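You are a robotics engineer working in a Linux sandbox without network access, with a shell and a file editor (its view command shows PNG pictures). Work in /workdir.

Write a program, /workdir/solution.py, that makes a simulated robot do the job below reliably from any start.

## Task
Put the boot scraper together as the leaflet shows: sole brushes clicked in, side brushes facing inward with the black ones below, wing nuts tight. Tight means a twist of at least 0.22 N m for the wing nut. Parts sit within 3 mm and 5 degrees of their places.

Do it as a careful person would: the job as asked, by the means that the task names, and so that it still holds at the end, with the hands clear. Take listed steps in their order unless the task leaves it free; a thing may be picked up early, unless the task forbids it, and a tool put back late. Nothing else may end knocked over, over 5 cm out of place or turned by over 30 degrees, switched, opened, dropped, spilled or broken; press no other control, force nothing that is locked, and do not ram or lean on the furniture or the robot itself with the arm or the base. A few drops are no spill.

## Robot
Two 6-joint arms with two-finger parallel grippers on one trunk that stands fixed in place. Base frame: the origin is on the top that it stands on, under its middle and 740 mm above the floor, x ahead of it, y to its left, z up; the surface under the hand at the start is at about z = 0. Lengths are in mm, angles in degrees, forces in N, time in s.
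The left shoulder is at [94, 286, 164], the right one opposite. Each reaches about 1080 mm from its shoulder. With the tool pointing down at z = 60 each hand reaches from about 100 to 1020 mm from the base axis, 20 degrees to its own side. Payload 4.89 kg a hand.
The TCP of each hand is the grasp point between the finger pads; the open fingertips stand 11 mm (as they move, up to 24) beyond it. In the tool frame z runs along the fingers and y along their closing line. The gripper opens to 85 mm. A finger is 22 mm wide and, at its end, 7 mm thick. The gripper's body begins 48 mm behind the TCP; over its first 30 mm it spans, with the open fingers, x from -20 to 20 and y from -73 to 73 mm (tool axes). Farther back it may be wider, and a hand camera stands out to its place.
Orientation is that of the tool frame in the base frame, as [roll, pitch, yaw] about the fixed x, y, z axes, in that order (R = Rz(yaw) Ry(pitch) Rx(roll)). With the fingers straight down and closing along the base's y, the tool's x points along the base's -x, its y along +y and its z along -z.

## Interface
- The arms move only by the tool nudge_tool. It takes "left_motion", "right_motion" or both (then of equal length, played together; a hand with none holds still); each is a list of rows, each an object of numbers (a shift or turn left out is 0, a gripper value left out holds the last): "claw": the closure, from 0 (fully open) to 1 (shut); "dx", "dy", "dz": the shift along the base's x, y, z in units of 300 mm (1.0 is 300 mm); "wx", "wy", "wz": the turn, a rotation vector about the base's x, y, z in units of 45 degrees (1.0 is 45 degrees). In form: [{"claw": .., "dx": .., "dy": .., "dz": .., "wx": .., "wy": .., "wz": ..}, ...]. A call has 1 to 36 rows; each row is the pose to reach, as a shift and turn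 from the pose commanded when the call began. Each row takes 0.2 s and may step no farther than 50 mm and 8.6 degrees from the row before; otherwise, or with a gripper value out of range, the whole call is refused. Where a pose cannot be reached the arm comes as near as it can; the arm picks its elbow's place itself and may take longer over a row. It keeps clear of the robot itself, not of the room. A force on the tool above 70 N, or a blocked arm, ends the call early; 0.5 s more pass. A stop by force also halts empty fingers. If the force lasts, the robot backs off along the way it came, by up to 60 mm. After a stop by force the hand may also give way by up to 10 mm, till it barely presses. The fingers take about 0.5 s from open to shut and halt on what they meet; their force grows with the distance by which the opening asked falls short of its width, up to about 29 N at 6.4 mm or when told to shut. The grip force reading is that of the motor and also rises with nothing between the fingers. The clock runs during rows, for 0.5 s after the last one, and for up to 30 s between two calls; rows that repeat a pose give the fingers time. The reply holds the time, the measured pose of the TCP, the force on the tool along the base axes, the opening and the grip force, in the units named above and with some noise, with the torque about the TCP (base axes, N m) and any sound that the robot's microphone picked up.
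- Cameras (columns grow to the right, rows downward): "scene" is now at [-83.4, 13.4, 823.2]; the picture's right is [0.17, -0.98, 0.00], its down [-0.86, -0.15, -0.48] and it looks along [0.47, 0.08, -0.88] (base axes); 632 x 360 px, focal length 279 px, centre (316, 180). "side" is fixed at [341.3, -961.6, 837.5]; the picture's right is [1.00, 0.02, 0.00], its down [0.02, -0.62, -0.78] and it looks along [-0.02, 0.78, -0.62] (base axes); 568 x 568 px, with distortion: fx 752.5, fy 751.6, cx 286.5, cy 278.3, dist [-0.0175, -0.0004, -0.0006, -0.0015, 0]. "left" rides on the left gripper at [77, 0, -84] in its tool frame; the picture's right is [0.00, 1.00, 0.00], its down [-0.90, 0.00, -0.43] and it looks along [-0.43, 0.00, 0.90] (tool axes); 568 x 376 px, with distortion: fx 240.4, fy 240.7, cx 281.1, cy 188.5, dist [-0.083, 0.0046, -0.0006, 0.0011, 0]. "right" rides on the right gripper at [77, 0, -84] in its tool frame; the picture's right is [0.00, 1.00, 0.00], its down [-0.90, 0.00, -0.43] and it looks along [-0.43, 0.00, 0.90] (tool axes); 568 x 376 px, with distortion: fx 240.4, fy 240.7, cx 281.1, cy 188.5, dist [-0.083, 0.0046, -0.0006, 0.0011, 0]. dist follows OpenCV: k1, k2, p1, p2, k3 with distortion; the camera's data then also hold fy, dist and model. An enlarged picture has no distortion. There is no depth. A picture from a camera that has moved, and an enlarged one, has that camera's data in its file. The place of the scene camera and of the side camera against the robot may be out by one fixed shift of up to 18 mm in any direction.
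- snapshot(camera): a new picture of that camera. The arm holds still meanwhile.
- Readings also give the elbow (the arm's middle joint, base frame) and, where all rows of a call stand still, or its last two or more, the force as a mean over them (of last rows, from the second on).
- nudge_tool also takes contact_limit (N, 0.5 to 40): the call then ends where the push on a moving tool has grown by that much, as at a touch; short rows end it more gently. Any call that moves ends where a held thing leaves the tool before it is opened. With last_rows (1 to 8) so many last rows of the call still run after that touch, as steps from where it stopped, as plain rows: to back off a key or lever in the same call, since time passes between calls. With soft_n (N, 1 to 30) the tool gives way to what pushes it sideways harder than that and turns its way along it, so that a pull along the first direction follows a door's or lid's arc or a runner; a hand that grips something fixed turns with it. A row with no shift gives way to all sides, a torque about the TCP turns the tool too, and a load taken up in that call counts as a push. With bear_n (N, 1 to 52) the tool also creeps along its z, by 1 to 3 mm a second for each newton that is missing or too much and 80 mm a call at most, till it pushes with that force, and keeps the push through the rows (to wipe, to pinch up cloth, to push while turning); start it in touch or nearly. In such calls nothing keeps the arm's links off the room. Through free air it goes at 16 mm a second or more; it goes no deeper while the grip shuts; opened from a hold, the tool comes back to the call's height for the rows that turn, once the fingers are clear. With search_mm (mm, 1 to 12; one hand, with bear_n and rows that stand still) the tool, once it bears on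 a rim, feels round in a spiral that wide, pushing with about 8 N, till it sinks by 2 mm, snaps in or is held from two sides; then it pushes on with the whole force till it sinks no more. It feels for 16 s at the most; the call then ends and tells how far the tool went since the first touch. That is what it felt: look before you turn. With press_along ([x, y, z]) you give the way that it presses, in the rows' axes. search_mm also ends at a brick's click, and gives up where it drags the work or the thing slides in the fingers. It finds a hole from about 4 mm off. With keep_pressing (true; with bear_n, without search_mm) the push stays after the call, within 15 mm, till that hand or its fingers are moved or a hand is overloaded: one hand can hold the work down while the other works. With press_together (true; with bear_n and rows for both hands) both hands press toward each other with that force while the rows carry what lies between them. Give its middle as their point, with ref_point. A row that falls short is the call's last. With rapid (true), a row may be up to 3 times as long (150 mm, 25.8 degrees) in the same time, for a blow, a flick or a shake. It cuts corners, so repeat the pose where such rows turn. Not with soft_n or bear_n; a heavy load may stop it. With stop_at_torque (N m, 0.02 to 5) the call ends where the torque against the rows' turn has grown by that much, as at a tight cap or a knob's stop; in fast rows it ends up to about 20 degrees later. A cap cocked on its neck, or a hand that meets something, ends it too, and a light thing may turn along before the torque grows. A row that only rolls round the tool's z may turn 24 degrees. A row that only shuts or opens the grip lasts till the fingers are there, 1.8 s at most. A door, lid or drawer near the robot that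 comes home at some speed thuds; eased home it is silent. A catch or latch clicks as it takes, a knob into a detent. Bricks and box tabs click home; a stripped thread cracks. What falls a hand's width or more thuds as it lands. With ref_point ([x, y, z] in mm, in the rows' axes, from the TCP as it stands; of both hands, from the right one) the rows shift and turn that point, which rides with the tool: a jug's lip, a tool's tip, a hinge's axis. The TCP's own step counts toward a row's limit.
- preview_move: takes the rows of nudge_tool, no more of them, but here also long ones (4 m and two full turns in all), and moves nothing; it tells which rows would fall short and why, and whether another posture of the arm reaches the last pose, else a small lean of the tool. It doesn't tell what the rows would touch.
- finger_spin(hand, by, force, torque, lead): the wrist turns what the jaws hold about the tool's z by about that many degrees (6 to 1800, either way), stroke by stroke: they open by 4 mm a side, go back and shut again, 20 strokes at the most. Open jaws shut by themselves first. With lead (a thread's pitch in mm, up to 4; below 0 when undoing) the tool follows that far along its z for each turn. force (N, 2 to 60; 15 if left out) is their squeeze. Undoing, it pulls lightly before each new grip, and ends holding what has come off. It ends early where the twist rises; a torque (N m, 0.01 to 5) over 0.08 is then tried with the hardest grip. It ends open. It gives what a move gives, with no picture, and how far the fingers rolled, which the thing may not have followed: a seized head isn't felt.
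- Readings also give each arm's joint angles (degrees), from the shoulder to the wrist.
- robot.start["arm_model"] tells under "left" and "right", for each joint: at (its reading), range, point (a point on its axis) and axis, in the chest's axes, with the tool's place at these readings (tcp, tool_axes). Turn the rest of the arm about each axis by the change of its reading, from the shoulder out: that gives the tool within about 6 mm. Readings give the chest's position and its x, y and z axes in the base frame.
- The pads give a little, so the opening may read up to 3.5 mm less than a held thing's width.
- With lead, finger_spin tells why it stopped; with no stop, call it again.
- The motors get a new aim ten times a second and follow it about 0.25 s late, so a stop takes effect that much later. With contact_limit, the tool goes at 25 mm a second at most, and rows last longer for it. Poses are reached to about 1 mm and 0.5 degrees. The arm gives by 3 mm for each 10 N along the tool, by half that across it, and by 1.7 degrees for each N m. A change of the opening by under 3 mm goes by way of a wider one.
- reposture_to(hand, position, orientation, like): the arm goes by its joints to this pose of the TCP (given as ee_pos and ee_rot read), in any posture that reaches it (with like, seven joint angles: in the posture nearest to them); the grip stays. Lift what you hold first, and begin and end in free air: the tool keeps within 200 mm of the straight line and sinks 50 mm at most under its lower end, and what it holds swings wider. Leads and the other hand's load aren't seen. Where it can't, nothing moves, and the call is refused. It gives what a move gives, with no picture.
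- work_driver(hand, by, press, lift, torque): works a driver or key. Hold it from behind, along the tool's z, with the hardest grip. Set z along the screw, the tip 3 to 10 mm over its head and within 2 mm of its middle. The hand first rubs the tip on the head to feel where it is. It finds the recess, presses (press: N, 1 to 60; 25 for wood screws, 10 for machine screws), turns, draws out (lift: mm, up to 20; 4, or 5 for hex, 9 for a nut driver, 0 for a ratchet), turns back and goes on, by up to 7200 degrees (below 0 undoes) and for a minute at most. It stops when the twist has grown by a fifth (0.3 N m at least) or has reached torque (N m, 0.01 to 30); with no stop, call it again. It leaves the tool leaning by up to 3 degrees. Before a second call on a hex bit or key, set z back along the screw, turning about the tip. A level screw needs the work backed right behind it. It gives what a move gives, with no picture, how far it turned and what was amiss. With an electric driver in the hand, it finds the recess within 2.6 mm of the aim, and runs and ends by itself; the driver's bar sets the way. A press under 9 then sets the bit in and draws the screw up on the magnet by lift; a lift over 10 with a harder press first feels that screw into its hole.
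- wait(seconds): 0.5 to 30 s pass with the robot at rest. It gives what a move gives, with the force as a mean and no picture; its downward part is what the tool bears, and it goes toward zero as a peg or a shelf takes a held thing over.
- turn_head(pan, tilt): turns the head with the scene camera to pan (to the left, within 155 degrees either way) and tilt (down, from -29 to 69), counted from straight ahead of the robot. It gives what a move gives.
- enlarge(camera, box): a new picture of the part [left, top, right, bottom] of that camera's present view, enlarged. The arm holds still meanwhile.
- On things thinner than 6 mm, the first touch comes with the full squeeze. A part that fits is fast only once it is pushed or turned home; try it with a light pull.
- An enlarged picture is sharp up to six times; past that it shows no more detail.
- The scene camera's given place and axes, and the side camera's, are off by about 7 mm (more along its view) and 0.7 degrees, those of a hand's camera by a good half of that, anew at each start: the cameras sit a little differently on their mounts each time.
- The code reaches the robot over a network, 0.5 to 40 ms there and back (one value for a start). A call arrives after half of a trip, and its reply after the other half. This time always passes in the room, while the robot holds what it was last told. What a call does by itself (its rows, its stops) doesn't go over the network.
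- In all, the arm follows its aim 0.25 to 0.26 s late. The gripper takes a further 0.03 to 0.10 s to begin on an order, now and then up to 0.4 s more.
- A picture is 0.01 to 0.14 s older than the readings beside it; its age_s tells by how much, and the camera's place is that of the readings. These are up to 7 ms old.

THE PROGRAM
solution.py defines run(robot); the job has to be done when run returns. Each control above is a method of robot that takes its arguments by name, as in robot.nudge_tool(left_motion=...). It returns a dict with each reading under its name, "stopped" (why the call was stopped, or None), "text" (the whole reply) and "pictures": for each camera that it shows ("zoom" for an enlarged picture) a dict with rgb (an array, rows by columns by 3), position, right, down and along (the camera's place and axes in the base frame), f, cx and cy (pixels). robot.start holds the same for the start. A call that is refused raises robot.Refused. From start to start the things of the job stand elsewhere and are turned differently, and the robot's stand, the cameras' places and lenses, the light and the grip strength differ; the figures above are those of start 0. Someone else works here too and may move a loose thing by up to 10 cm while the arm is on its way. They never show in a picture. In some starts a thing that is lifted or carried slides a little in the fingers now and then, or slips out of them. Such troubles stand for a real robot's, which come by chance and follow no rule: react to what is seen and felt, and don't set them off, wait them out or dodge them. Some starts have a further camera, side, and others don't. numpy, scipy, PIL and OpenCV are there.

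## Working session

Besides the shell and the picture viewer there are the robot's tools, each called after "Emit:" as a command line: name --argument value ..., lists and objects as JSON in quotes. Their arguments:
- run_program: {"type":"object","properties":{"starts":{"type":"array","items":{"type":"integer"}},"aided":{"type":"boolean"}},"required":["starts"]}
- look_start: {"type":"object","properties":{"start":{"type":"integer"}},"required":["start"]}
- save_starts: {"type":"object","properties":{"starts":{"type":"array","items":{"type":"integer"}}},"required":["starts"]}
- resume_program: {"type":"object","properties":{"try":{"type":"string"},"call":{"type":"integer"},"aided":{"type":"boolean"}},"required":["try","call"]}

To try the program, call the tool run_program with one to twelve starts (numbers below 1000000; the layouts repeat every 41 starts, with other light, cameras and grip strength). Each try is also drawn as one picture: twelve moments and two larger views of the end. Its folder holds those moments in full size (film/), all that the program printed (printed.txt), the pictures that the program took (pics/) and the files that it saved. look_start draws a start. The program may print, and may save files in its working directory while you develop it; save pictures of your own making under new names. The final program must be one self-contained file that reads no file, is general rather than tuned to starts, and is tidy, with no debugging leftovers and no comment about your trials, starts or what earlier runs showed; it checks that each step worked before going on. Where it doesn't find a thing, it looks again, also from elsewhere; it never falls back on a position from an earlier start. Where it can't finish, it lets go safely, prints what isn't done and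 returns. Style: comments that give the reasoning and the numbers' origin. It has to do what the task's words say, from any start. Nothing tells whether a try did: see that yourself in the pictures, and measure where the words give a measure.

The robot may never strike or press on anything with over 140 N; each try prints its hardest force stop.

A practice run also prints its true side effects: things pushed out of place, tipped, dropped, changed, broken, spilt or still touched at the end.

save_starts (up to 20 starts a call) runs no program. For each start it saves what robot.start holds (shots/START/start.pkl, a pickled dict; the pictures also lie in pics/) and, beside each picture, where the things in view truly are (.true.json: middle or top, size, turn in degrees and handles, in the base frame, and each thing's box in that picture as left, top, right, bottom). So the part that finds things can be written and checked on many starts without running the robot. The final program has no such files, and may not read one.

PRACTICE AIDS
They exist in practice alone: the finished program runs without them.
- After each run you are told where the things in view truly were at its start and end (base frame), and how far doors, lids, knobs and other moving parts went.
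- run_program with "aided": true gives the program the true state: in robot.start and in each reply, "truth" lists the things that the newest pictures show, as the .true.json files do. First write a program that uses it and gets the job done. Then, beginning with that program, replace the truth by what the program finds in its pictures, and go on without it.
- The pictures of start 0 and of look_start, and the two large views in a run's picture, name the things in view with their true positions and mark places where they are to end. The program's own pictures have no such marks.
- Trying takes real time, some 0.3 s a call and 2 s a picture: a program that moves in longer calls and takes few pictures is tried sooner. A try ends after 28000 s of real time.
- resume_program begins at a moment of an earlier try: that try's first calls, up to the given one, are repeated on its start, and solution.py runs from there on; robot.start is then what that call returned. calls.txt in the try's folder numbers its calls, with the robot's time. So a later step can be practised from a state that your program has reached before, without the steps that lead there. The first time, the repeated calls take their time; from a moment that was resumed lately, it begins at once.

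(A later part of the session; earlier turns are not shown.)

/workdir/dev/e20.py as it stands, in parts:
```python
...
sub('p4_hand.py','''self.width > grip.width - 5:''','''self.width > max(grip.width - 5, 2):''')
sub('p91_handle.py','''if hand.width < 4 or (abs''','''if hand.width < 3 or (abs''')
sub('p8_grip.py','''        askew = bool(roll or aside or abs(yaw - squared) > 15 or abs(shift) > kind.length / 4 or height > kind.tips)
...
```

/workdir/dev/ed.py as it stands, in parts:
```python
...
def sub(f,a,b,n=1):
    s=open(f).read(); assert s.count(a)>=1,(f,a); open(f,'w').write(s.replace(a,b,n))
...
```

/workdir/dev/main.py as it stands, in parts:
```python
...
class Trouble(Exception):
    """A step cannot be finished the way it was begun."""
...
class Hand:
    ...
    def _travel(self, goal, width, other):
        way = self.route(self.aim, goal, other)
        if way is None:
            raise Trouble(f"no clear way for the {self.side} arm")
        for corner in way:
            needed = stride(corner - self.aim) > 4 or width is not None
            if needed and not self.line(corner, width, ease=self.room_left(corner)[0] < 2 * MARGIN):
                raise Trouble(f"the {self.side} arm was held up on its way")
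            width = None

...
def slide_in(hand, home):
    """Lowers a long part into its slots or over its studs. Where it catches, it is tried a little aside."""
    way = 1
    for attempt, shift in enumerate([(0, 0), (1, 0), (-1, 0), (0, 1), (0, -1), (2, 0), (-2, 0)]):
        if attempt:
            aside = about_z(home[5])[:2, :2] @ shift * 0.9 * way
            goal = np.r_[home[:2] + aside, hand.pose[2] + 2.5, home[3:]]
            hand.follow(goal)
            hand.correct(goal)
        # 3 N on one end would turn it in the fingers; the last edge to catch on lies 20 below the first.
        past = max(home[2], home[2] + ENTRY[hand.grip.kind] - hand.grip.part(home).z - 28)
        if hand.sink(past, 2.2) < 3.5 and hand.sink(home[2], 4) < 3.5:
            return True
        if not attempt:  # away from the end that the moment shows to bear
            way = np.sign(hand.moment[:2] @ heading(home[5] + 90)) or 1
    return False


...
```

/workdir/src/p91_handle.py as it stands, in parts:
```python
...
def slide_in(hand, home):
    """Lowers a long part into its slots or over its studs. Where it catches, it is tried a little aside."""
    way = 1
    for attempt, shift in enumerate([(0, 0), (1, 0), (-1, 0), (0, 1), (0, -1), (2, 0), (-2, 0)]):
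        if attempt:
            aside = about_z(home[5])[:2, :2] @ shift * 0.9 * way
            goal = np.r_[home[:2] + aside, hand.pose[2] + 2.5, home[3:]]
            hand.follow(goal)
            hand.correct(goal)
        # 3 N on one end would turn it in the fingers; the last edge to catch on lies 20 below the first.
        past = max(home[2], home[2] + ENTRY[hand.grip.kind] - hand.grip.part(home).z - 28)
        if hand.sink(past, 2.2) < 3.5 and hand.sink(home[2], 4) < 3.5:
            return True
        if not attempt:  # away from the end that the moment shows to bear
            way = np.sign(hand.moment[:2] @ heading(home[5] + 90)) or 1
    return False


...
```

```bash
cd /workdir; awk '$1>=160 && $1<=200' runs/035_start250/all.txt | cut -c1-170 | sed 's/, .press_along.*}/}/'; grep -n "base\|survey\|fit " runs/035_start250/log.txt | head -12 | cut -c1-330
```

```text
   160 253.2 l r14  [468.4, 175.7, 181.5] [179.5, 0.1, -77.7] F [0.4, 0.2, -1.0] M [0.03, -0.01, 0.01] w 11.9  
   161 255.6 l r6  [242.4, 281.3, 178.2] [-179.7, -0.1, -89.2] F [0.2, -0.1, -1.0] M [0.01, -0.01, 0.0] w 11.9  
 164   256   base [-1.   0.4] 0.31 true-est [ 1.8 -0.7] dz -0.1 yaw -0.6 tilt 0
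   165 261.0 l r14 {'contact_limit': 7.0} [242.9, 278.9, 84.0] [-179.8, -0.1, -89.7] F [-0.5, 0.2, -1.8] M [-0.01, 0.0, 0.02] w 11.9  
   166 261.8 l r1  [243.0, 278.8, 83.6] [179.8, 0.2, -89.7] F [-0.6, 0.5, -1.3] M [0.0, -0.01, -0.02] w 11.9  
   167 262.5 l r1  [242.4, 279.1, 84.2] [179.8, 0.2, -89.7] F [0.2, 0.5, -2.6] M [0.01, 0.01, -0.01] w 11.9  
   168 263.2 l r1  [242.0, 280.7, 84.0] [-179.8, -0.1, -89.2] F [-0.6, 0.8, -1.4] M [-0.02, 0.02, 0.0] w 11.9  
 169   263   in hand [-0.    0.02  0.36] w 11.90 true-est [-0.5  0. ] dz -0.2 yaw 0.2 tilt 0
   170 264.8 l r4 {'contact_limit': 7.0} [242.5, 280.9, 77.7] [-179.8, -0.1, -89.7] F [-0.2, 0.0, -2.0] M [0.01, -0.02, -0.03] w 11.9  
   171 265.5 l r1  [241.8, 280.3, 77.6] [179.7, 0.2, -89.2] F [-0.3, -0.3, -1.9] M [-0.02, 0.04, 0.02] w 11.9  
   172 268.4 l r12 {'bear_n': 2.2} [242.2, 280.2, 72.3] [179.8, 0.3, -89.1] F [0.2, 0.0, 0.2] M [0.02, -0.03, 0.0] w 11.9  
   173 271.4 l r12 {'bear_n': 2.2} [242.4, 280.3, 72.1] [179.8, 0.4, -89.1] F [-0.5, -0.1, 2.6] M [0.1, 0.02, 0.05] w 11.9  
   174 272.1 l r1  [241.7, 280.0, 72.7] [179.9, -0.1, -89.5] F [1.1, 1.5, -1.6] M [0.11, -0.07, 0.08] w 11.9  
   175 272.9 l r1  [242.0, 278.5, 74.4] [179.8, -0.3, -89.6] F [-0.3, 0.2, -2.3] M [0.03, -0.02, -0.02] w 11.9  
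   176 273.6 l r1  [242.4, 279.2, 75.3] [179.8, -0.3, -89.6] F [-0.8, -0.2, -1.7] M [-0.02, 0.0, -0.02] w 11.9  
   177 276.6 l r12 {'bear_n': 2.2} [242.9, 278.9, 72.8] [-179.9, -0.3, -89.7] F [0.2, 0.3, 1.6] M [-0.14, 0.03, 0.0] w 11.9  
   178 279.5 l r12 {'bear_n': 2.2} [243.0, 278.9, 72.8] [-179.9, -0.3, -89.7] F [-0.4, 0.4, 1.0] M [-0.13, 0.03, -0.05] w 11.9  
   179 280.4 l r1  [241.0, 281.3, 75.3] [-180.0, 0.1, -89.3] F [-0.1, -1.0, -1.8] M [0.0, 0.0, -0.04] w 11.9  
   180 281.1 l r1  [242.2, 281.6, 75.6] [-180.0, 0.1, -89.3] F [-0.6, 0.1, -1.6] M [-0.03, 0.0, -0.01] w 11.9  
   181 284.0 l r12 {'bear_n': 2.2} [242.1, 281.7, 72.3] [180.0, 0.3, -89.3] F [0.4, -0.2, 0.3] M [0.1, 0.0, -0.03] w 11.9  
   182 287.0 l r12 {'bear_n': 2.2} [242.1, 281.7, 72.2] [180.0, 0.2, -89.3] F [0.3, -0.6, -0.6] M [0.09, 0.02, -0.02] w 11.9  
   183 287.7 l r1  [242.3, 280.2, 73.8] [-180.0, 0.1, -89.3] F [0.5, 1.2, -1.3] M [0.0, 0.02, -0.03] w 11.9  
   184 288.5 l r1  [242.6, 279.9, 74.7] [179.9, -0.2, -89.6] F [-0.6, -0.2, -1.6] M [0.0, 0.02, -0.02] w 11.9  
   185 291.4 l r12 {'bear_n': 2.2} [242.9, 279.8, 72.6] [179.9, -0.3, -89.7] F [-0.9, 0.2, 0.2] M [-0.13, 0.01, 0.04] w 11.9  
   186 294.4 l r12 {'bear_n': 2.2} [243.0, 279.6, 72.5] [179.9, -0.3, -89.7] F [0.2, 1.0, 0.7] M [-0.1, -0.05, -0.04] w 11.9  
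   187 295.2 l r1  [241.1, 280.8, 74.1] [-180.0, 0.1, -89.6] F [0.2, 0.8, -1.4] M [-0.01, -0.02, 0.01] w 11.9  
   188 295.9 l r1  [241.9, 280.0, 74.6] [-179.8, 0.3, -89.7] F [0.3, -0.7, -1.3] M [-0.01, 0.0, 0.02] w 11.9  
   189 296.7 l r1  [240.8, 279.8, 75.0] [179.8, -0.1, -89.2] F [-0.6, 0.4, -1.3] M [-0.04, -0.01, -0.02] w 11.9  
   190 299.6 l r12 {'bear_n': 2.2} [241.1, 280.4, 72.7] [179.9, 0.0, -89.2] F [0.8, 0.1, -0.4] M [0.08, -0.01, -0.04] w 11.9  
   191 302.6 l r12 {'bear_n': 2.2} [241.2, 280.4, 72.7] [179.9, 0.0, -89.2] F [-0.4, 0.0, 0.4] M [0.06, 0.0, 0.0] w 11.9  
   192 303.3 l r1  [242.0, 278.7, 73.2] [179.9, -0.1, -89.2] F [0.3, -0.4, -2.1] M [-0.01, 0.02, 0.02] w 11.9  
   193 304.1 l r1  [242.2, 278.3, 75.4] [179.9, -0.2, -89.7] F [0.2, 0.6, -1.1] M [0.01, 0.01, -0.01] w 11.9  
   194 307.0 l r12 {'bear_n': 2.2} [241.7, 278.4, 72.8] [179.9, -0.1, -89.7] F [-0.4, -1.2, 2.7] M [0.08, 0.01, 0.01] w 11.9  
   195 310.0 l r12 {'bear_n': 2.2} [241.8, 278.5, 72.8] [179.9, -0.1, -89.7] F [-0.2, -0.3, 0.2] M [-0.12, -0.01, 0.05] w 11.9  
   196 310.7 l r1  [241.9, 281.3, 74.3] [-179.8, 0.3, -89.2] F [-1.0, -0.6, -1.4] M [0.03, -0.03, 0.0] w 11.9  
   197 311.5 l r1  [242.5, 282.1, 75.0] [179.9, -0.1, -89.7] F [0.1, 0.2, -1.8] M [0.02, 0.03, -0.02] w 11.9  
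   198 314.4 l r12 {'bear_n': 2.2} [242.6, 282.5, 72.2] [179.9, 0.1, -89.7] F [0.4, -0.1, 0.6] M [0.11, 0.03, -0.01] w 11.9  
   199 317.4 l r12 {'bear_n': 2.2} [242.6, 282.6, 72.2] [179.9, 0.1, -89.7] F [0.2, -0.4, 0.8] M [0.11, 0.0, -0.02] w 11.9  
 199   317   slide False 17.32 calls 28 xy [ 2.4 -0.5]
 199   317 TROUBLE in fit : the scraper bar did not go home
   200 318.7 l r4 {'contact_limit': 12} [242.7, 282.0, 79.7] [179.9, -0.1, -89.7] F [0.4, -0.6, -1.2] M [0.0, -0.02, 0.02] w 11.9  
1:   3     3 first base base (325 276 z0 y89) 0.86 true-est [-0.2  4.3] dz 0.0 yaw 1.0 tilt 0
2:  56    51   fit [[], [0.4, 0.0, 0.1, 0.0, 0.2, 0.2, 0.1, 0.0, 0.1, 0.1, 0.0, 0.0]] [array([ 0.,  0., -0., -0., -0.,  0.]), array([ 0.2,  0.8,  4.4,  0.1,  0.3, -0.5])] true-est [ 0.9 -0.3] dz -0.0 yaw 0.0 tilt 0
3:  76    71   fit [[0.1, 0.3, 0.3, 0.1, 0.1, 0.0, 0.0, 0.0, 0.1, 0.1, 0.2], [0.4, 0.1, 0.1, 0.2, 0.4, 0.2, 0.0, 0.1, 0.1, 0.0, 0.1, 0.1]] [array([ 0.6,  6.3,  8.9, -0.3,  0.2,  0. ]), array([ 0.2,  0.9,  4.4,  0.1,  0.4, -0.8])] true-est [ 0.9 -0.4] dz -0.1 yaw -0.3 tilt 0
5:  76    71 survey [736. 736.] 14 [] 15
8:  90   110   base [-0.1  0.1] -0.05 true-est [ 1.  -0.5] dz -0.1 yaw -0.3 tilt 0
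20: 141   215   base [ 0.1 -0.1] -0.01 true-est [ 0.9 -0.4] dz -0.1 yaw -0.2 tilt 0
28: 164   256   base [-1.   0.4] 0.31 true-est [ 1.8 -0.7] dz -0.1 yaw -0.6 tilt 0
31: 199   317 TROUBLE in fit : the scraper bar did not go home
38: 231   373   base [0.6 0.3] -0.21 true-est [ 1.2 -1. ] dz -0.1 yaw -0.3 tilt 0
41: 263   432 TROUBLE in fit : the scraper bar did not go home
48: 295   487   base [ 0.1 -0. ] -0.07 true-est [ 1.1 -1. ] dz -0.1 yaw -0.3 tilt 0
63: 345   578   base [ 0.7 -1.1] -0.01 true-est [0.4 0.1] dz -0.1 yaw -0.3 tilt 0
```

```bash
cd /workdir; cat src/p5_things.py | sed -n 1,158p
```

```text
# ---------------------------------------------------------------- the kit

@dataclass(frozen=True, eq=False)
class Kind:
    """Sizes as measured on the parts; the fingers always close across the width."""
    name: str
    length: float
    width: float
    height: float
    opening: float  # of the fingers on their way down
    tips: float  # height of the fingertips over the part's underside in the grip
    tipped_from: "Kind" = None

    @property
    def standing(self):
        return self.tipped_from or self


# The tips keep above the fences (6 high), the bar's slots (20) and the sole brushes beside
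# the black side brushes (8); sleeves and nuts are held low, where they stay upright best.
SOLE = Kind("sole brush", 130, 36, 36, 52, 5.0)
BAR = Kind("scraper bar", 130, 12, 42, 30, 17.5)
SLEEVE = Kind("sleeve", 18, 18, 28, 36, 4.0)
BLACK = Kind("black side brush", 156, 53, 26, 66, 11.0)
YELLOW = Kind("yellow side brush", 156, 53, 26, 66, 11.0)
NUT = Kind("wing nut", 39, 17, 21, 34, 3.0)
KIT = {SOLE: 2, BAR: 1, SLEEVE: 4, BLACK: 2, YELLOW: 2, NUT: 4}
# A part that has fallen may lie tipped over about its length, with its top to the left; for a side
# brush that means standing on its back. Upside down, a part stands on its bristles or its wings.
# On its way up again the bar stands on end, its top edge ahead.
LYING = {kind: replace(kind, width=kind.height, height=kind.width, opening=kind.height + 16,
                       tips=2.0 if kind is BAR else kind.tips, tipped_from=kind) for kind in KIT}
UPSIDE_DOWN = {shape.standing: replace(shape, tipped_from=shape.standing)
               for shape in (SOLE, NUT, LYING[BLACK], LYING[YELLOW])}
BAR_ON_END = Kind(BAR.name, BAR.height, BAR.width, BAR.length, BAR.opening, 110.0, BAR)

# In the frame of the base: x along its long side, y away from the end with the bar's slots.
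PLATE_SIZE, PLATE_TOP, STUD_TOP = (244, 200), 13.0, 100.4
STUDS = np.array([[-95, -35], [-95, 65], [95, -35], [95, 65]], float)


@dataclass
class Thing:
    """A part or the base. yaw runs along its length; a side brush's bristles point left of it."""
    kind: Kind
    xy: np.ndarray
    yaw: float
    z: float = 0.0  # of its underside
    score: float = 0.0
    astray: bool = False  # it may lie tipped over, or on the scraper

    def points(self, local):
        """Points given in the thing's own frame, in the robot's."""
        return np.r_[self.xy, self.z] + np.asarray(local, float) @ about_z(self.yaw).T

    def corners(self, spare=0.0):
        return np.maximum(box_corners(self.box(), spare), [-np.inf, -np.inf, self.z])

    def spine(self):
        """Points along its middle, such that balls of its half width round them make up its shape."""
        count = int(np.ceil(self.kind.length / self.kind.width))
        half = max(self.kind.length - self.kind.width, 0) / 2
        return self.points([[x, 0, self.kind.height / 2] for x in np.linspace(-half, half, count)])

    def box(self, width=None):
        return box(self.xy, self.yaw, self.kind.length, width or self.kind.width, self.z + self.kind.height)


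BASE = Kind("base", *PLATE_SIZE, PLATE_TOP, 0, 0)


def stud_tops(base):
    return base.points(np.c_[STUDS, np.full(4, STUD_TOP)])


@dataclass(frozen=True)
class Place:
    """Where a part belongs, in the frame of the base."""
    kind: Kind
    xy: tuple
    z: float
    yaws: tuple

    def on(self, base, yaw=None):
        yaw = self.yaws[0] if yaw is None else yaw
        return Thing(self.kind, base.points([*self.xy, 0])[:2], base.yaw + yaw, base.z + self.z)

    def box(self, base):
        return self.on(base).box(NUT.length if self.kind is NUT else None)  # a nut may point any way

    def holds(self, part, base):
        """Whether a part is seen about here, if not quite home."""
        turn = np.abs(wrap(base.yaw + np.array(self.yaws) - part.yaw)).min()
        return part.kind is self.kind and norm(self.on(base).xy - part.xy) < 7 and turn < 8 and part.z < self.z + 25


ANY_YAW = tuple(range(0, 360, 15))
# The leaflet's steps. Each layer on the studs starts at the top of the one below.
STEPS = [[Place(SOLE, (x, 21), 13, (90, 270)) for x in (-31, 31)],
         [Place(BAR, (0, -81), 13, (0, 180))],
         [Place(SLEEVE, tuple(stud), 13, ANY_YAW) for stud in STUDS],
         [Place(BLACK, (side * 81.5, 15), 41, (side * 90,)) for side in (-1, 1)],
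         [Place(YELLOW, (side * 81.5, 15), 67, (side * 90,)) for side in (-1, 1)],
         [Place(NUT, tuple(stud), 93, ANY_YAW) for stud in STUDS]]


class Room:
    """All that the arms have to keep clear of, as boxes."""

    def __init__(self):
        self.corner = None  # of the table; walls rise right behind its far and its left edge
        self.fixtures = []
        self.clutter = []
        self.base = None
        self.studs_known = False  # till then the base is known to 8 mm only, and not which way round it lies
        self.filled = []  # the places that hold their part
        self.loose = []
        self.foreign = {}  # for each material, the places where other things showed it from the start
        self.heard = ""  # since the sole brushes were last known to be clicked in
        self.searches = 0
        self.fumbles = 0  # grips in a row that have failed
        self.let_downs = []  # things that were not what or where they seemed
        self.faults = []  # what is wrong with parts that are fitted

    def missing(self, kind):
        return KIT[kind] - sum(place.kind is kind for place in self.filled)

    def exchange(self, part, *others):
        self.loose = [other for other in self.loose if other is not part] + list(others)

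    def empty_places(self):
        return [place for place in itertools.chain(*STEPS) if place not in self.filled]

    def furniture(self):
        far, left = self.corner + 10
        walls = [box((far + 500, 0), 0, 1000, 5000, 5000), box((0, left + 500), 0, 5000, 1000, 5000)]
        # The head's pole leans back from a foot under the robot's middle.
        mast = [box((0, 0), 0, 110, 110, 135), box((-70, 0), 180, 240, 44, 950, wedge=True)]
        return walls + mast + self.fixtures

    def scraper(self, studs=STUDS):
        if self.base is None:
            return []
        shapes = [((0, 0), *PLATE_SIZE, PLATE_TOP)]
        for side in (-1, 1):  # the bar's slots, and the fences round the sole brushes
            shapes += [((side * 61, -81), 22, 24, 33), ((side * 31, 21), 44, 138, 19)]
        if self.studs_known:
            shapes += [(stud, 9, 9, STUD_TOP) for stud in studs]
        else:
            shapes += [(stud, 24, 24, STUD_TOP) for stud in (*STUDS, *-STUDS)]
        boxes = [box(self.base.points([*xy, 0]), self.base.yaw, *size) for xy, *size in shapes]
        return boxes + [place.box(self.base) for place in self.filled]

    def boxes(self, without=None):
        return self.furniture() + self.scraper() + self.clutter + [
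            part.box() for part in self.loose if part is not without]
```

```bash
cd /workdir; cat dev/ed.py; rm -rf src_035; cp -r src src_035; cat > dev/e21.py <<'EOF'
from ed import *
sub('p4_hand', '''        if way is None:
            raise Trouble(f"no clear way for the {self.side} arm")
''', '''        if way is None:
            self.shunned.append(goal)
            raise Trouble(f"no clear way for the {self.side} arm")
''')
sub('p91_handle', '''(0, -1), (2, 0), (-2, 0)]):''', '''(0, -1), (0, 2), (0, -2), (2, 0), (-2, 0)]):''')
EOF
sed -n 1,12p dev/e20.py
```

```text
import re,os
os.chdir('/workdir/src')
def sub(f,a,b,n=1):
    s=open(f).read(); assert s.count(a)>=1,(f,a); open(f,'w').write(s.replace(a,b,n))
def func(f,name,new):
    s=open(f).read()
    m=re.search(r'^def %s\(.*?\n(?=\n\n\S|\n*\Z)'%name,s,re.S|re.M); assert m,name
    open(f,'w').write(s[:m.start()]+new.lstrip('\n')+s[m.end():])
from ed import *
sub('p4_hand.py','''        if not self.creep(goal):
            raise Trouble("the hand met something")
        self.correct(goal, tolerance)
''','''        if self.creep(goal):
            self.correct(goal, tolerance)
            if self.force[2] < 4:
                return
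        raise Trouble("the hand met something")
''')
sub('p4_hand.py','''            if worst < tolerance or norm(self.force[:2]) > 4:''','''            if worst < tolerance or max(norm(self.force[:2]), self.force[2]) > 4:''')
sub('p4_hand.py','''self.width > grip.width - 5:''','''self.width > max(grip.width - 5, 2):''')
```

```bash
cd /workdir/dev; cat > e21.py <<'EOF'
from ed import *
sub('p4_hand.py', '''        if way is None:
            raise Trouble(f"no clear way for the {self.side} arm")
''', '''        if way is None:
            self.shunned.append(goal)
            raise Trouble(f"no clear way for the {self.side} arm")
''')
sub('p91_handle.py', '''    way = 1
    for attempt, shift in enumerate([(0, 0), (1, 0), (-1, 0), (0, 1), (0, -1), (2, 0), (-2, 0)]):''', '''    way = 1
    for attempt, shift in enumerate([(0, 0), (1, 0), (-1, 0), (0, 1), (0, -1), (2, 0), (-2, 0), (0, 2), (0, -2)]):''')
EOF
python3 e21.py; cd ..; dev/build.sh tail_log.py; python3 dev/lint.py | tail -2
```

```text
undefined []
lines 2350 long []
```

Emit:
run_program --starts '[298,295,258,263,264,265,266,267,268,269,270,271]' --aided true

```text
start 298: the program ran to its end; ended at 1427 s after 830 calls; force stops 0; side effects: none; picture: runs/036_start298/film.png
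truly, at the start (base frame, mm): scraper base middle [275.0, 130.0, 50.0], turned -90.0 degrees; scraper bar middle [438.0, 198.0, 21.0], turned -82.0 degrees; stiff side brush middle [222.0, 313.0, 13.0], turned -93.0 degrees; soft side brush middle [275.0, 391.0, 13.0], turned -90.0 degrees; stiff side brush middle [288.0, -141.0, 13.0], turned 90.0 degrees; soft side brush middle [274.0, -55.0, 13.0], turned -90.0 degrees; spacer sleeve middle [398.0, 478.0, 14.0], turned 140.0 degrees; spacer sleeve middle [571.0, 384.0, 14.0], turned 16.0 degrees; spacer sleeve middle [436.0, 91.0, 14.0], turned -104.0 degrees; spacer sleeve middle [429.0, -34.0, 14.0], turned 132.0 degrees; sole brush middle [265.0, 503.0, 18.0], turned -42.0 degrees; sole brush middle [239.0, -227.0, 18.0], turned -97.0 degrees; wing nut middle [414.0, 300.0, 10.0], turned -61.0 degrees; wing nut middle [507.0, 514.0, 10.0], turned 83.0 degrees; wing nut middle [447.0, -110.0, 10.0], turned 72.0 degrees; wing nut middle [357.0, -278.0, 10.0], turned 78.0 degrees
truly, at the end (base frame, mm): scraper base middle [274.0, 130.0, 50.0], turned -90.0 degrees; scraper bar middle [193.0, 130.0, 34.0], turned -90.0 degrees; stiff side brush middle [289.0, 212.0, 54.0], turned -90.0 degrees; soft side brush middle [288.0, 212.0, 80.0], turned -90.0 degrees; stiff side brush middle [289.0, 48.0, 54.0], turned 90.0 degrees; soft side brush middle [288.0, 47.0, 80.0], turned 90.0 degrees; spacer sleeve middle [338.0, 35.0, 27.0], turned 144.0 degrees; spacer sleeve middle [238.0, 225.0, 27.0], turned 69.0 degrees; spacer sleeve middle [238.0, 35.0, 27.0], turned -116.0 degrees; spacer sleeve middle [338.0, 224.0, 27.0], turned 131.0 degrees; sole brush middle [295.0, 161.0, 31.0], turned -90.0 degrees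; sole brush middle [294.0, 99.0, 31.0], turned -90.0 degrees; wing nut middle [339.0, 225.0, 103.0], turned 101.0 degrees; wing nut middle [338.0, 35.0, 103.0], turned -158.0 degrees; wing nut middle [238.0, 35.0, 103.0], turned -82.0 degrees; wing nut middle [239.0, 225.0, 103.0], turned 176.0 degrees
The boot scraper is put together.

start 295: the program ran to its end; ended at 1671 s after 956 calls; force stops 0; side effects: none; picture: runs/036_start295/film.png
truly, at the start (base frame, mm): scraper base middle [304.0, 86.0, 50.0], turned 7.0 degrees; scraper bar middle [476.0, 65.0, 21.0], turned -79.0 degrees; stiff side brush middle [265.0, 250.0, 13.0], turned -83.0 degrees; soft side brush middle [294.0, 359.0, 13.0], turned -67.0 degrees; stiff side brush middle [353.0, -172.0, 13.0], turned 88.0 degrees; soft side brush middle [295.0, -88.0, 13.0], turned 98.0 degrees; spacer sleeve middle [487.0, 162.0, 14.0], turned 73.0 degrees; spacer sleeve middle [451.0, 423.0, 14.0], turned 174.0 degrees; spacer sleeve middle [479.0, -68.0, 14.0], turned -152.0 degrees; spacer sleeve middle [586.0, -233.0, 14.0], turned -38.0 degrees; sole brush middle [407.0, 505.0, 18.0], turned 80.0 degrees; sole brush middle [220.0, -283.0, 18.0], turned -79.0 degrees; wing nut middle [538.0, 457.0, 10.0], turned 5.0 degrees; wing nut middle [499.0, 356.0, 10.0], turned -133.0 degrees; wing nut middle [348.0, -269.0, 10.0], turned -127.0 degrees; wing nut middle [629.0, -212.0, 10.0], turned -97.0 degrees
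truly, at the end (base frame, mm): scraper base middle [303.0, 85.0, 50.0], turned 7.0 degrees; scraper bar middle [313.0, 5.0, 34.0], turned 7.0 degrees; stiff side brush middle [383.0, 109.0, 54.0], turned -173.0 degrees; soft side brush middle [383.0, 109.0, 80.0], turned -173.0 degrees; stiff side brush middle [220.0, 89.0, 54.0], turned 7.0 degrees; soft side brush middle [220.0, 90.0, 80.0], turned 7.0 degrees; spacer sleeve middle [389.0, 161.0, 27.0], turned 79.0 degrees; spacer sleeve middle [201.0, 138.0, 27.0], turned -131.0 degrees; spacer sleeve middle [401.0, 61.0, 27.0], turned -151.0 degrees; spacer sleeve middle [214.0, 38.0, 27.0], turned -27.0 degrees; sole brush middle [332.0, 109.0, 31.0], turned 7.0 degrees; sole brush middle [270.0, 102.0, 31.0], turned 7.0 degrees; wing nut middle [201.0, 137.0, 103.0], turned -35.0 degrees; wing nut middle [390.0, 161.0, 103.0], turned 25.0 degrees; wing nut middle [402.0, 61.0, 103.0], turned 53.0 degrees; wing nut middle [213.0, 38.0, 103.0], turned -24.0 degrees
The boot scraper is put together.

start 258: the program ran to its end; ended at 30 s after 23 calls; force stops 0; side effects: none; picture: runs/036_start258/film.png
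truly, at the start (base frame, mm): scraper base middle [302.0, 278.0, 50.0], turned -91.0 degrees; scraper bar middle [477.0, 243.0, 21.0], turned 103.0 degrees; stiff side brush middle [317.0, 472.0, 13.0], turned -89.0 degrees; soft side brush middle [323.0, 544.0, 13.0], turned -90.0 degrees; stiff side brush middle [322.0, 16.0, 13.0], turned 87.0 degrees; soft side brush middle [276.0, 101.0, 13.0], turned 92.0 degrees; spacer sleeve middle [386.0, 677.0, 14.0], turned -46.0 degrees; spacer sleeve middle [607.0, 527.0, 14.0], turned -129.0 degrees; spacer sleeve middle [433.0, 120.0, 14.0], turned -176.0 degrees; spacer sleeve middle [519.0, -5.0, 14.0], turned 133.0 degrees; sole brush middle [366.0, 616.0, 18.0], turned -101.0 degrees; sole brush middle [312.0, -86.0, 18.0], turned -94.0 degrees; wing nut middle [253.0, 696.0, 10.0], turned -96.0 degrees; wing nut middle [521.0, 622.0, 10.0], turned 8.0 degrees; wing nut middle [615.0, 8.0, 10.0], turned -172.0 degrees; wing nut middle [449.0, -61.0, 10.0], turned 81.0 degrees
truly, at the end (base frame, mm): scraper base middle [302.0, 278.0, 50.0], turned -91.0 degrees; scraper bar middle [477.0, 243.0, 21.0], turned 103.0 degrees; stiff side brush middle [317.0, 472.0, 13.0], turned -89.0 degrees; soft side brush middle [323.0, 544.0, 13.0], turned -90.0 degrees; stiff side brush middle [322.0, 16.0, 13.0], turned 87.0 degrees; soft side brush middle [276.0, 101.0, 13.0], turned 92.0 degrees; spacer sleeve middle [386.0, 677.0, 14.0], turned -46.0 degrees; spacer sleeve middle [607.0, 527.0, 14.0], turned -129.0 degrees; spacer sleeve middle [433.0, 120.0, 14.0], turned -176.0 degrees; spacer sleeve middle [519.0, -5.0, 14.0], turned 133.0 degrees; sole brush middle [366.0, 616.0, 18.0], turned -101.0 degrees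; sole brush middle [312.0, -86.0, 18.0], turned -94.0 degrees; wing nut middle [253.0, 696.0, 10.0], turned -96.0 degrees; wing nut middle [521.0, 622.0, 10.0], turned 8.0 degrees; wing nut middle [615.0, 8.0, 10.0], turned -172.0 degrees; wing nut middle [449.0, -61.0, 10.0], turned 81.0 degrees
Stopped: the base and its studs were not found.
The arms stay where they are: no clear way for the left arm.
Not done: a sole brush is not fitted; a sole brush is not fitted; a scraper bar is not fitted; a sleeve is not fitted; a sleeve is not fitted; a sleeve is not fitted; a sleeve is not fitted; a black side brush is not fitted; a black side brush is not fitted; a yellow side brush is not fitted; a yellow side brush is not fitted; a wing nut is not fitted; a wing nut is not fitted; a wing nut is not fitted; a wing nut is not fitted.

start 263: the program ran to its end; ended at 1621 s after 910 calls; force stops 0; side effects: none; picture: runs/036_start263/film.png
truly, at the start (base frame, mm): scraper base middle [303.0, 83.0, 50.0], turned -88.0 degrees; scraper bar middle [430.0, 172.0, 21.0], turned -91.0 degrees; stiff side brush middle [313.0, 269.0, 13.0], turned -90.0 degrees; soft side brush middle [293.0, 388.0, 13.0], turned -85.0 degrees; stiff side brush middle [164.0, -131.0, 13.0], turned -92.0 degrees; soft side brush middle [359.0, -124.0, 13.0], turned 122.0 degrees; spacer sleeve middle [275.0, 449.0, 14.0], turned 108.0 degrees; spacer sleeve middle [478.0, 170.0, 14.0], turned 150.0 degrees; spacer sleeve middle [447.0, -27.0, 14.0], turned 1.0 degrees; spacer sleeve middle [559.0, -171.0, 14.0], turned 78.0 degrees; sole brush middle [611.0, 413.0, 18.0], turned 34.0 degrees; sole brush middle [425.0, -263.0, 18.0], turned -72.0 degrees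; wing nut middle [370.0, 465.0, 10.0], turned 79.0 degrees; wing nut middle [487.0, 343.0, 10.0], turned -179.0 degrees; wing nut middle [221.0, -320.0, 10.0], turned 53.0 degrees; wing nut middle [621.0, -260.0, 10.0], turned -138.0 degrees
truly, at the end (base frame, mm): scraper base middle [303.0, 83.0, 50.0], turned -88.0 degrees; scraper bar middle [222.0, 80.0, 34.0], turned -88.0 degrees; stiff side brush middle [314.0, 166.0, 54.0], turned -89.0 degrees; soft side brush middle [314.0, 166.0, 80.0], turned -88.0 degrees; stiff side brush middle [319.0, 2.0, 54.0], turned 92.0 degrees; soft side brush middle [320.0, 1.0, 80.0], turned 92.0 degrees; spacer sleeve middle [371.0, -10.0, 27.0], turned 115.0 degrees; spacer sleeve middle [363.0, 181.0, 27.0], turned 160.0 degrees; spacer sleeve middle [264.0, 176.0, 27.0], turned -3.0 degrees; spacer sleeve middle [270.0, -13.0, 27.0], turned 72.0 degrees; sole brush middle [322.0, 115.0, 31.0], turned -88.0 degrees; sole brush middle [324.0, 53.0, 31.0], turned -88.0 degrees; wing nut middle [370.0, -10.0, 103.0], turned -127.0 degrees; wing nut middle [270.0, -13.0, 103.0], turned -21.0 degrees; wing nut middle [364.0, 180.0, 103.0], turned 60.0 degrees; wing nut middle [264.0, 177.0, 103.0], turned -12.0 degrees
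The boot scraper is put together.

start 264: the program ran to its end; ended at 1807 s after 1058 calls; force stops 0; side effects: none; picture: runs/036_start264/film.png
truly, at the start (base frame, mm): scraper base middle [285.0, 388.0, 50.0], turned -96.0 degrees; scraper bar middle [442.0, 369.0, 21.0], turned -84.0 degrees; stiff side brush middle [209.0, 599.0, 13.0], turned -105.0 degrees; soft side brush middle [553.0, 717.0, 13.0], turned 132.0 degrees; stiff side brush middle [321.0, 120.0, 13.0], turned 83.0 degrees; soft side brush middle [336.0, 203.0, 13.0], turned 87.0 degrees; spacer sleeve middle [432.0, 268.0, 14.0], turned 149.0 degrees; spacer sleeve middle [322.0, 571.0, 14.0], turned -121.0 degrees; spacer sleeve middle [432.0, 575.0, 14.0], turned 95.0 degrees; spacer sleeve middle [505.0, 72.0, 14.0], turned -117.0 degrees; sole brush middle [255.0, 687.0, 18.0], turned -83.0 degrees; sole brush middle [234.0, 10.0, 18.0], turned -91.0 degrees; wing nut middle [424.0, 690.0, 10.0], turned 177.0 degrees; wing nut middle [325.0, 800.0, 10.0], turned 104.0 degrees; wing nut middle [463.0, 54.0, 10.0], turned -107.0 degrees; wing nut middle [461.0, 122.0, 10.0], turned -140.0 degrees
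truly, at the end (base frame, mm): scraper base middle [322.0, 317.0, 50.0], turned -96.0 degrees; scraper bar middle [241.0, 324.0, 34.0], turned -96.0 degrees; stiff side brush middle [344.0, 396.0, 54.0], turned -95.0 degrees; soft side brush middle [328.0, 233.0, 80.0], turned 85.0 degrees; stiff side brush middle [327.0, 233.0, 54.0], turned 85.0 degrees; soft side brush middle [344.0, 397.0, 80.0], turned -95.0 degrees; spacer sleeve middle [295.0, 414.0, 27.0], turned 150.0 degrees; spacer sleeve middle [377.0, 216.0, 27.0], turned -122.0 degrees; spacer sleeve middle [395.0, 405.0, 27.0], turned 93.0 degrees; spacer sleeve middle [276.0, 226.0, 27.0], turned -121.0 degrees; sole brush middle [345.0, 345.0, 31.0], turned -96.0 degrees; sole brush middle [338.0, 284.0, 31.0], turned -95.0 degrees; wing nut middle [376.0, 216.0, 103.0], turned -6.0 degrees; wing nut middle [295.0, 415.0, 103.0], turned -153.0 degrees; wing nut middle [395.0, 405.0, 103.0], turned 100.0 degrees; wing nut middle [277.0, 226.0, 103.0], turned 12.0 degrees
The boot scraper is put together.

start 265: the program ran to its end; ended at 1272 s after 766 calls; force stops 0; side effects: none; picture: runs/036_start265/film.png
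truly, at the start (base frame, mm): scraper base middle [304.0, 70.0, 50.0], turned -87.0 degrees; scraper bar middle [460.0, -18.0, 21.0], turned -96.0 degrees; stiff side brush middle [325.0, 258.0, 13.0], turned -90.0 degrees; soft side brush middle [260.0, 335.0, 13.0], turned -88.0 degrees; stiff side brush middle [319.0, -192.0, 13.0], turned 95.0 degrees; soft side brush middle [285.0, -109.0, 13.0], turned 85.0 degrees; spacer sleeve middle [293.0, 404.0, 14.0], turned -100.0 degrees; spacer sleeve middle [235.0, 445.0, 14.0], turned 122.0 degrees; spacer sleeve middle [434.0, -258.0, 14.0], turned -32.0 degrees; spacer sleeve middle [509.0, -171.0, 14.0], turned -102.0 degrees; sole brush middle [475.0, 438.0, 18.0], turned -75.0 degrees; sole brush middle [216.0, -276.0, 18.0], turned -75.0 degrees; wing nut middle [451.0, 159.0, 10.0], turned 133.0 degrees; wing nut middle [441.0, 332.0, 10.0], turned -158.0 degrees; wing nut middle [531.0, -257.0, 10.0], turned 153.0 degrees; wing nut middle [461.0, -141.0, 10.0], turned 81.0 degrees
truly, at the end (base frame, mm): scraper base middle [304.0, 70.0, 50.0], turned -87.0 degrees; scraper bar middle [223.0, 66.0, 34.0], turned -87.0 degrees; stiff side brush middle [313.0, 152.0, 54.0], turned -86.0 degrees; soft side brush middle [313.0, 153.0, 80.0], turned -86.0 degrees; stiff side brush middle [323.0, -11.0, 54.0], turned 93.0 degrees; soft side brush middle [323.0, -11.0, 80.0], turned 93.0 degrees; spacer sleeve middle [274.0, -26.0, 27.0], turned -94.0 degrees; spacer sleeve middle [374.0, -21.0, 27.0], turned 159.0 degrees; spacer sleeve middle [362.0, 168.0, 27.0], turned -18.0 degrees; spacer sleeve middle [262.0, 163.0, 27.0], turned -93.0 degrees; sole brush middle [326.0, 40.0, 31.0], turned -87.0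 degrees; sole brush middle [322.0, 102.0, 31.0], turned -86.0 degrees; wing nut middle [273.0, -27.0, 103.0], turned -72.0 degrees; wing nut middle [262.0, 163.0, 103.0], turned -14.0 degrees; wing nut middle [362.0, 168.0, 103.0], turned -53.0 degrees; wing nut middle [373.0, -21.0, 103.0], turned -131.0 degrees
The boot scraper is put together.

start 266: the program ran to its end; ended at 1748 s after 1050 calls; force stops 0; side effects: none; picture: runs/036_start266/film.png
truly, at the start (base frame, mm): scraper base middle [287.0, 484.0, 50.0], turned -88.0 degrees; scraper bar middle [478.0, 476.0, 21.0], turned -90.0 degrees; stiff side brush middle [297.0, 658.0, 13.0], turned -87.0 degrees; soft side brush middle [139.0, 806.0, 13.0], turned -147.0 degrees; stiff side brush middle [421.0, 247.0, 13.0], turned -165.0 degrees; soft side brush middle [209.0, 270.0, 13.0], turned -87.0 degrees; spacer sleeve middle [442.0, 559.0, 14.0], turned -112.0 degrees; spacer sleeve middle [245.0, 779.0, 14.0], turned 35.0 degrees; spacer sleeve middle [350.0, 221.0, 14.0], turned 93.0 degrees; spacer sleeve middle [495.0, 166.0, 14.0], turned -115.0 degrees; sole brush middle [422.0, 735.0, 18.0], turned 6.0 degrees; sole brush middle [219.0, 134.0, 18.0], turned 86.0 degrees; wing nut middle [439.0, 613.0, 10.0], turned 98.0 degrees; wing nut middle [415.0, 841.0, 10.0], turned -87.0 degrees; wing nut middle [605.0, 182.0, 10.0], turned 85.0 degrees; wing nut middle [544.0, 239.0, 10.0], turned 47.0 degrees
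truly, at the end (base frame, mm): scraper base middle [321.0, 436.0, 50.0], turned -89.0 degrees; scraper bar middle [240.0, 434.0, 34.0], turned 91.0 degrees; stiff side brush middle [338.0, 354.0, 54.0], turned 91.0 degrees; soft side brush middle [334.0, 519.0, 80.0], turned -89.0 degrees; stiff side brush middle [333.0, 519.0, 54.0], turned -89.0 degrees; soft side brush middle [337.0, 355.0, 80.0], turned 91.0 degrees; spacer sleeve middle [284.0, 530.0, 27.0], turned -111.0 degrees; spacer sleeve middle [384.0, 533.0, 27.0], turned 26.0 degrees; spacer sleeve middle [388.0, 343.0, 27.0], turned 98.0 degrees; spacer sleeve middle [287.0, 341.0, 27.0], turned -110.0 degrees; sole brush middle [342.0, 406.0, 31.0], turned 91.0 degrees; sole brush middle [341.0, 468.0, 31.0], turned 91.0 degrees; wing nut middle [387.0, 343.0, 103.0], turned -117.0 degrees; wing nut middle [384.0, 533.0, 103.0], turned 67.0 degrees; wing nut middle [284.0, 531.0, 103.0], turned -121.0 degrees; wing nut middle [287.0, 341.0, 103.0], turned -163.0 degrees
The boot scraper is put together.

start 267: the program ran to its end; ended at 1222 s after 762 calls; force stops 0; side effects: none; picture: runs/036_start267/film.png
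truly, at the start (base frame, mm): scraper base middle [289.0, 180.0, 50.0], turned -83.0 degrees; scraper bar middle [460.0, 273.0, 21.0], turned 117.0 degrees; stiff side brush middle [320.0, 371.0, 13.0], turned -91.0 degrees; soft side brush middle [293.0, 463.0, 13.0], turned -97.0 degrees; stiff side brush middle [302.0, -80.0, 13.0], turned 91.0 degrees; soft side brush middle [325.0, 2.0, 13.0], turned 90.0 degrees; spacer sleeve middle [548.0, 434.0, 14.0], turned 46.0 degrees; spacer sleeve middle [443.0, 392.0, 14.0], turned 86.0 degrees; spacer sleeve middle [471.0, -176.0, 14.0], turned -50.0 degrees; spacer sleeve middle [498.0, 139.0, 14.0], turned 167.0 degrees; sole brush middle [514.0, 549.0, 18.0], turned -76.0 degrees; sole brush middle [368.0, -169.0, 18.0], turned -71.0 degrees; wing nut middle [338.0, 540.0, 10.0], turned -132.0 degrees; wing nut middle [495.0, 427.0, 10.0], turned -74.0 degrees; wing nut middle [446.0, -25.0, 10.0], turned -161.0 degrees; wing nut middle [519.0, -97.0, 10.0], turned 129.0 degrees
truly, at the end (base frame, mm): scraper base middle [288.0, 181.0, 50.0], turned -83.0 degrees; scraper bar middle [207.0, 171.0, 34.0], turned 97.0 degrees; stiff side brush middle [291.0, 263.0, 54.0], turned -83.0 degrees; soft side brush middle [291.0, 264.0, 80.0], turned -82.0 degrees; stiff side brush middle [312.0, 102.0, 54.0], turned 97.0 degrees; soft side brush middle [313.0, 101.0, 80.0], turned 97.0 degrees; spacer sleeve middle [241.0, 270.0, 27.0], turned 60.0 degrees; spacer sleeve middle [339.0, 282.0, 27.0], turned 91.0 degrees; spacer sleeve middle [264.0, 82.0, 27.0], turned -47.0 degrees; spacer sleeve middle [363.0, 95.0, 27.0], turned 165.0 degrees; sole brush middle [312.0, 152.0, 31.0], turned -83.0 degrees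; sole brush middle [304.0, 214.0, 31.0], turned -83.0 degrees; wing nut middle [339.0, 283.0, 103.0], turned 50.0 degrees; wing nut middle [264.0, 82.0, 103.0], turned 64.0 degrees; wing nut middle [364.0, 95.0, 103.0], turned 83.0 degrees; wing nut middle [240.0, 270.0, 103.0], turned -12.0 degrees
The boot scraper is put together.

start 268: the program ran to its end; ended at 1408 s after 798 calls; force stops 0; side effects: none; picture: runs/036_start268/film.png
truly, at the start (base frame, mm): scraper base middle [311.0, 68.0, 50.0], turned -89.0 degrees; scraper bar middle [450.0, 46.0, 21.0], turned -93.0 degrees; stiff side brush middle [241.0, 272.0, 13.0], turned 94.0 degrees; soft side brush middle [364.0, 452.0, 13.0], turned 67.0 degrees; stiff side brush middle [220.0, -208.0, 13.0], turned 116.0 degrees; soft side brush middle [377.0, -98.0, 13.0], turned 90.0 degrees; spacer sleeve middle [378.0, 272.0, 14.0], turned -173.0 degrees; spacer sleeve middle [220.0, 445.0, 14.0], turned 176.0 degrees; spacer sleeve middle [495.0, 0.0, 14.0], turned 28.0 degrees; spacer sleeve middle [453.0, 163.0, 14.0], turned 20.0 degrees; sole brush middle [591.0, 387.0, 18.0], turned -165.0 degrees; sole brush middle [406.0, -226.0, 18.0], turned 82.0 degrees; wing nut middle [407.0, 312.0, 10.0], turned 164.0 degrees; wing nut middle [483.0, 402.0, 10.0], turned -104.0 degrees; wing nut middle [495.0, -133.0, 10.0], turned -24.0 degrees; wing nut middle [406.0, -317.0, 10.0], turned -30.0 degrees
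truly, at the end (base frame, mm): scraper base middle [310.0, 69.0, 50.0], turned -89.0 degrees; scraper bar middle [229.0, 67.0, 34.0], turned -89.0 degrees; stiff side brush middle [322.0, 151.0, 54.0], turned -89.0 degrees; soft side brush middle [327.0, -13.0, 80.0], turned 92.0 degrees; stiff side brush middle [326.0, -13.0, 54.0], turned 92.0 degrees; soft side brush middle [323.0, 151.0, 80.0], turned -88.0 degrees; spacer sleeve middle [277.0, -27.0, 27.0], turned -170.0 degrees; spacer sleeve middle [273.0, 162.0, 27.0], turned 39.0 degrees; spacer sleeve middle [372.0, 166.0, 27.0], turned 14.0 degrees; sole brush middle [331.0, 38.0, 31.0], turned 91.0 degrees; sole brush middle [330.0, 100.0, 31.0], turned 92.0 degrees; wing nut middle [277.0, -27.0, 103.0], turned -40.0 degrees; wing nut middle [272.0, 163.0, 103.0], turned 63.0 degrees; wing nut middle [377.0, -25.0, 103.0], turned 151.0 degrees; wing nut middle [372.0, 165.0, 103.0], turned 116.0 degrees
The boot scraper is put together.

start 269: the program ran to its end; ended at 1303 s after 822 calls; force stops 0; side effects: none; picture: runs/036_start269/film.png
truly, at the start (base frame, mm): scraper base middle [330.0, 185.0, 50.0], turned -91.0 degrees; scraper bar middle [471.0, 296.0, 21.0], turned 91.0 degrees; stiff side brush middle [319.0, 366.0, 13.0], turned -90.0 degrees; soft side brush middle [309.0, 441.0, 13.0], turned -89.0 degrees; stiff side brush middle [297.0, -80.0, 13.0], turned 92.0 degrees; soft side brush middle [325.0, 2.0, 13.0], turned 90.0 degrees; spacer sleeve middle [445.0, 15.0, 14.0], turned 144.0 degrees; spacer sleeve middle [200.0, 523.0, 14.0], turned 175.0 degrees; spacer sleeve middle [474.0, -119.0, 14.0], turned -138.0 degrees; spacer sleeve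 middle [465.0, 56.0, 14.0], turned 174.0 degrees; sole brush middle [338.0, 553.0, 18.0], turned 142.0 degrees; sole brush middle [328.0, -158.0, 18.0], turned -78.0 degrees; wing nut middle [530.0, 495.0, 10.0], turned -40.0 degrees; wing nut middle [423.0, 420.0, 10.0], turned 89.0 degrees; wing nut middle [464.0, 173.0, 10.0], turned -104.0 degrees; wing nut middle [496.0, -166.0, 10.0], turned 1.0 degrees
truly, at the end (base frame, mm): scraper base middle [329.0, 185.0, 50.0], turned -91.0 degrees; scraper bar middle [248.0, 187.0, 34.0], turned 89.0 degrees; stiff side brush middle [345.0, 267.0, 54.0], turned -91.0 degrees; soft side brush middle [345.0, 267.0, 80.0], turned -91.0 degrees; stiff side brush middle [342.0, 104.0, 54.0], turned 89.0 degrees; soft side brush middle [342.0, 103.0, 80.0], turned 89.0 degrees; spacer sleeve middle [391.0, 89.0, 27.0], turned 151.0 degrees; spacer sleeve middle [395.0, 279.0, 27.0], turned -148.0 degrees; spacer sleeve middle [292.0, 91.0, 27.0], turned -174.0 degrees; sole brush middle [350.0, 216.0, 31.0], turned 89.0 degrees; sole brush middle [349.0, 154.0, 31.0], turned -91.0 degrees; wing nut middle [394.0, 279.0, 103.0], turned 106.0 degrees; wing nut middle [295.0, 281.0, 103.0], turned -122.0 degrees; wing nut middle [392.0, 89.0, 103.0], turned 47.0 degrees; wing nut middle [292.0, 91.0, 103.0], turned -124.0 degrees
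The boot scraper is put together.

start 270: the program ran to its end; ended at 1720 s after 974 calls; force stops 0; side effects: none; picture: runs/036_start270/film.png
truly, at the start (base frame, mm): scraper base middle [251.0, 100.0, 50.0], turned 4.0 degrees; scraper bar middle [445.0, 3.0, 21.0], turned -81.0 degrees; stiff side brush middle [325.0, 258.0, 13.0], turned -90.0 degrees; soft side brush middle [240.0, 339.0, 13.0], turned -99.0 degrees; stiff side brush middle [352.0, -178.0, 13.0], turned 90.0 degrees; soft side brush middle [278.0, -52.0, 13.0], turned 91.0 degrees; spacer sleeve middle [546.0, 383.0, 14.0], turned 84.0 degrees; spacer sleeve middle [463.0, 172.0, 14.0], turned -142.0 degrees; spacer sleeve middle [536.0, -276.0, 14.0], turned 50.0 degrees; spacer sleeve middle [472.0, -180.0, 14.0], turned -48.0 degrees; sole brush middle [560.0, 329.0, 18.0], turned -80.0 degrees; sole brush middle [352.0, -256.0, 18.0], turned -89.0 degrees; wing nut middle [228.0, 418.0, 10.0], turned 130.0 degrees; wing nut middle [381.0, 362.0, 10.0], turned -157.0 degrees; wing nut middle [454.0, -260.0, 10.0], turned -26.0 degrees; wing nut middle [605.0, -211.0, 10.0], turned 38.0 degrees
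truly, at the end (base frame, mm): scraper base middle [293.0, 88.0, 50.0], turned 4.0 degrees; scraper bar middle [299.0, 7.0, 34.0], turned 4.0 degrees; stiff side brush middle [210.0, 96.0, 54.0], turned 4.0 degrees; soft side brush middle [375.0, 107.0, 80.0], turned -176.0 degrees; stiff side brush middle [373.0, 107.0, 54.0], turned -176.0 degrees; soft side brush middle [211.0, 96.0, 80.0], turned 4.0 degrees; spacer sleeve middle [195.0, 145.0, 27.0], turned 74.0 degrees; spacer sleeve middle [390.0, 58.0, 27.0], turned -131.0 degrees; spacer sleeve middle [383.0, 159.0, 27.0], turned 59.0 degrees; spacer sleeve middle [201.0, 45.0, 27.0], turned -34.0 degrees; sole brush middle [261.0, 105.0, 31.0], turned -176.0 degrees; sole brush middle [323.0, 110.0, 31.0], turned -176.0 degrees; wing nut middle [391.0, 58.0, 103.0], turned -23.0 degrees; wing nut middle [201.0, 45.0, 103.0], turned -7.0 degrees; wing nut middle [384.0, 158.0, 103.0], turned 131.0 degrees; wing nut middle [194.0, 145.0, 103.0], turned 159.0 degrees
The boot scraper is put together.

start 271: the program ran to its end; ended at 3 s after 3 calls; force stops 0; side effects: none; picture: runs/036_start271/film.png
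truly, at the start (base frame, mm): scraper base middle [286.0, 471.0, 50.0], turned -2.0 degrees; scraper bar middle [460.0, 400.0, 21.0], turned 75.0 degrees; stiff side brush middle [286.0, 635.0, 13.0], turned -103.0 degrees; soft side brush middle [395.0, 745.0, 13.0], turned -90.0 degrees; stiff side brush middle [296.0, 223.0, 13.0], turned 92.0 degrees; soft side brush middle [211.0, 307.0, 13.0], turned 96.0 degrees; spacer sleeve middle [259.0, 812.0, 14.0], turned 161.0 degrees; spacer sleeve middle [399.0, 654.0, 14.0], turned 71.0 degrees; spacer sleeve middle [401.0, 45.0, 14.0], turned -166.0 degrees; spacer sleeve middle [429.0, 98.0, 14.0], turned -39.0 degrees; sole brush middle [144.0, 817.0, 18.0], turned -10.0 degrees; sole brush middle [194.0, 122.0, 18.0], turned -90.0 degrees; wing nut middle [421.0, 889.0, 10.0], turned -68.0 degrees; wing nut middle [524.0, 772.0, 10.0], turned 68.0 degrees; wing nut middle [435.0, 254.0, 10.0], turned -151.0 degrees; wing nut middle [541.0, 184.0, 10.0], turned 52.0 degrees
truly, at the end (base frame, mm): scraper base middle [286.0, 471.0, 50.0], turned -2.0 degrees; scraper bar middle [460.0, 400.0, 21.0], turned 75.0 degrees; stiff side brush middle [286.0, 635.0, 13.0], turned -103.0 degrees; soft side brush middle [395.0, 745.0, 13.0], turned -90.0 degrees; stiff side brush middle [296.0, 223.0, 13.0], turned 92.0 degrees; soft side brush middle [211.0, 307.0, 13.0], turned 96.0 degrees; spacer sleeve middle [259.0, 812.0, 14.0], turned 161.0 degrees; spacer sleeve middle [399.0, 654.0, 14.0], turned 71.0 degrees; spacer sleeve middle [401.0, 45.0, 14.0], turned -166.0 degrees; spacer sleeve middle [429.0, 98.0, 14.0], turned -39.0 degrees; sole brush middle [144.0, 817.0, 18.0], turned -10.0 degrees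; sole brush middle [194.0, 122.0, 18.0], turned -90.0 degrees; wing nut middle [421.0, 889.0, 10.0], turned -68.0 degrees; wing nut middle [524.0, 772.0, 10.0], turned 68.0 degrees; wing nut middle [435.0, 254.0, 10.0], turned -151.0 degrees; wing nut middle [541.0, 184.0, 10.0], turned 52.0 degrees
Stopped: the base and its studs were not found.
The arms stay where they are: no clear way for the left arm.
Not done: a sole brush is not fitted; a sole brush is not fitted; a scraper bar is not fitted; a sleeve is not fitted; a sleeve is not fitted; a sleeve is not fitted; a sleeve is not fitted; a black side brush is not fitted; a black side brush is not fitted; a yellow side brush is not fitted; a yellow side brush is not fitted; a wing nut is not fitted; a wing nut is not fitted; a wing nut is not fitted; a wing nut is not fitted.
```

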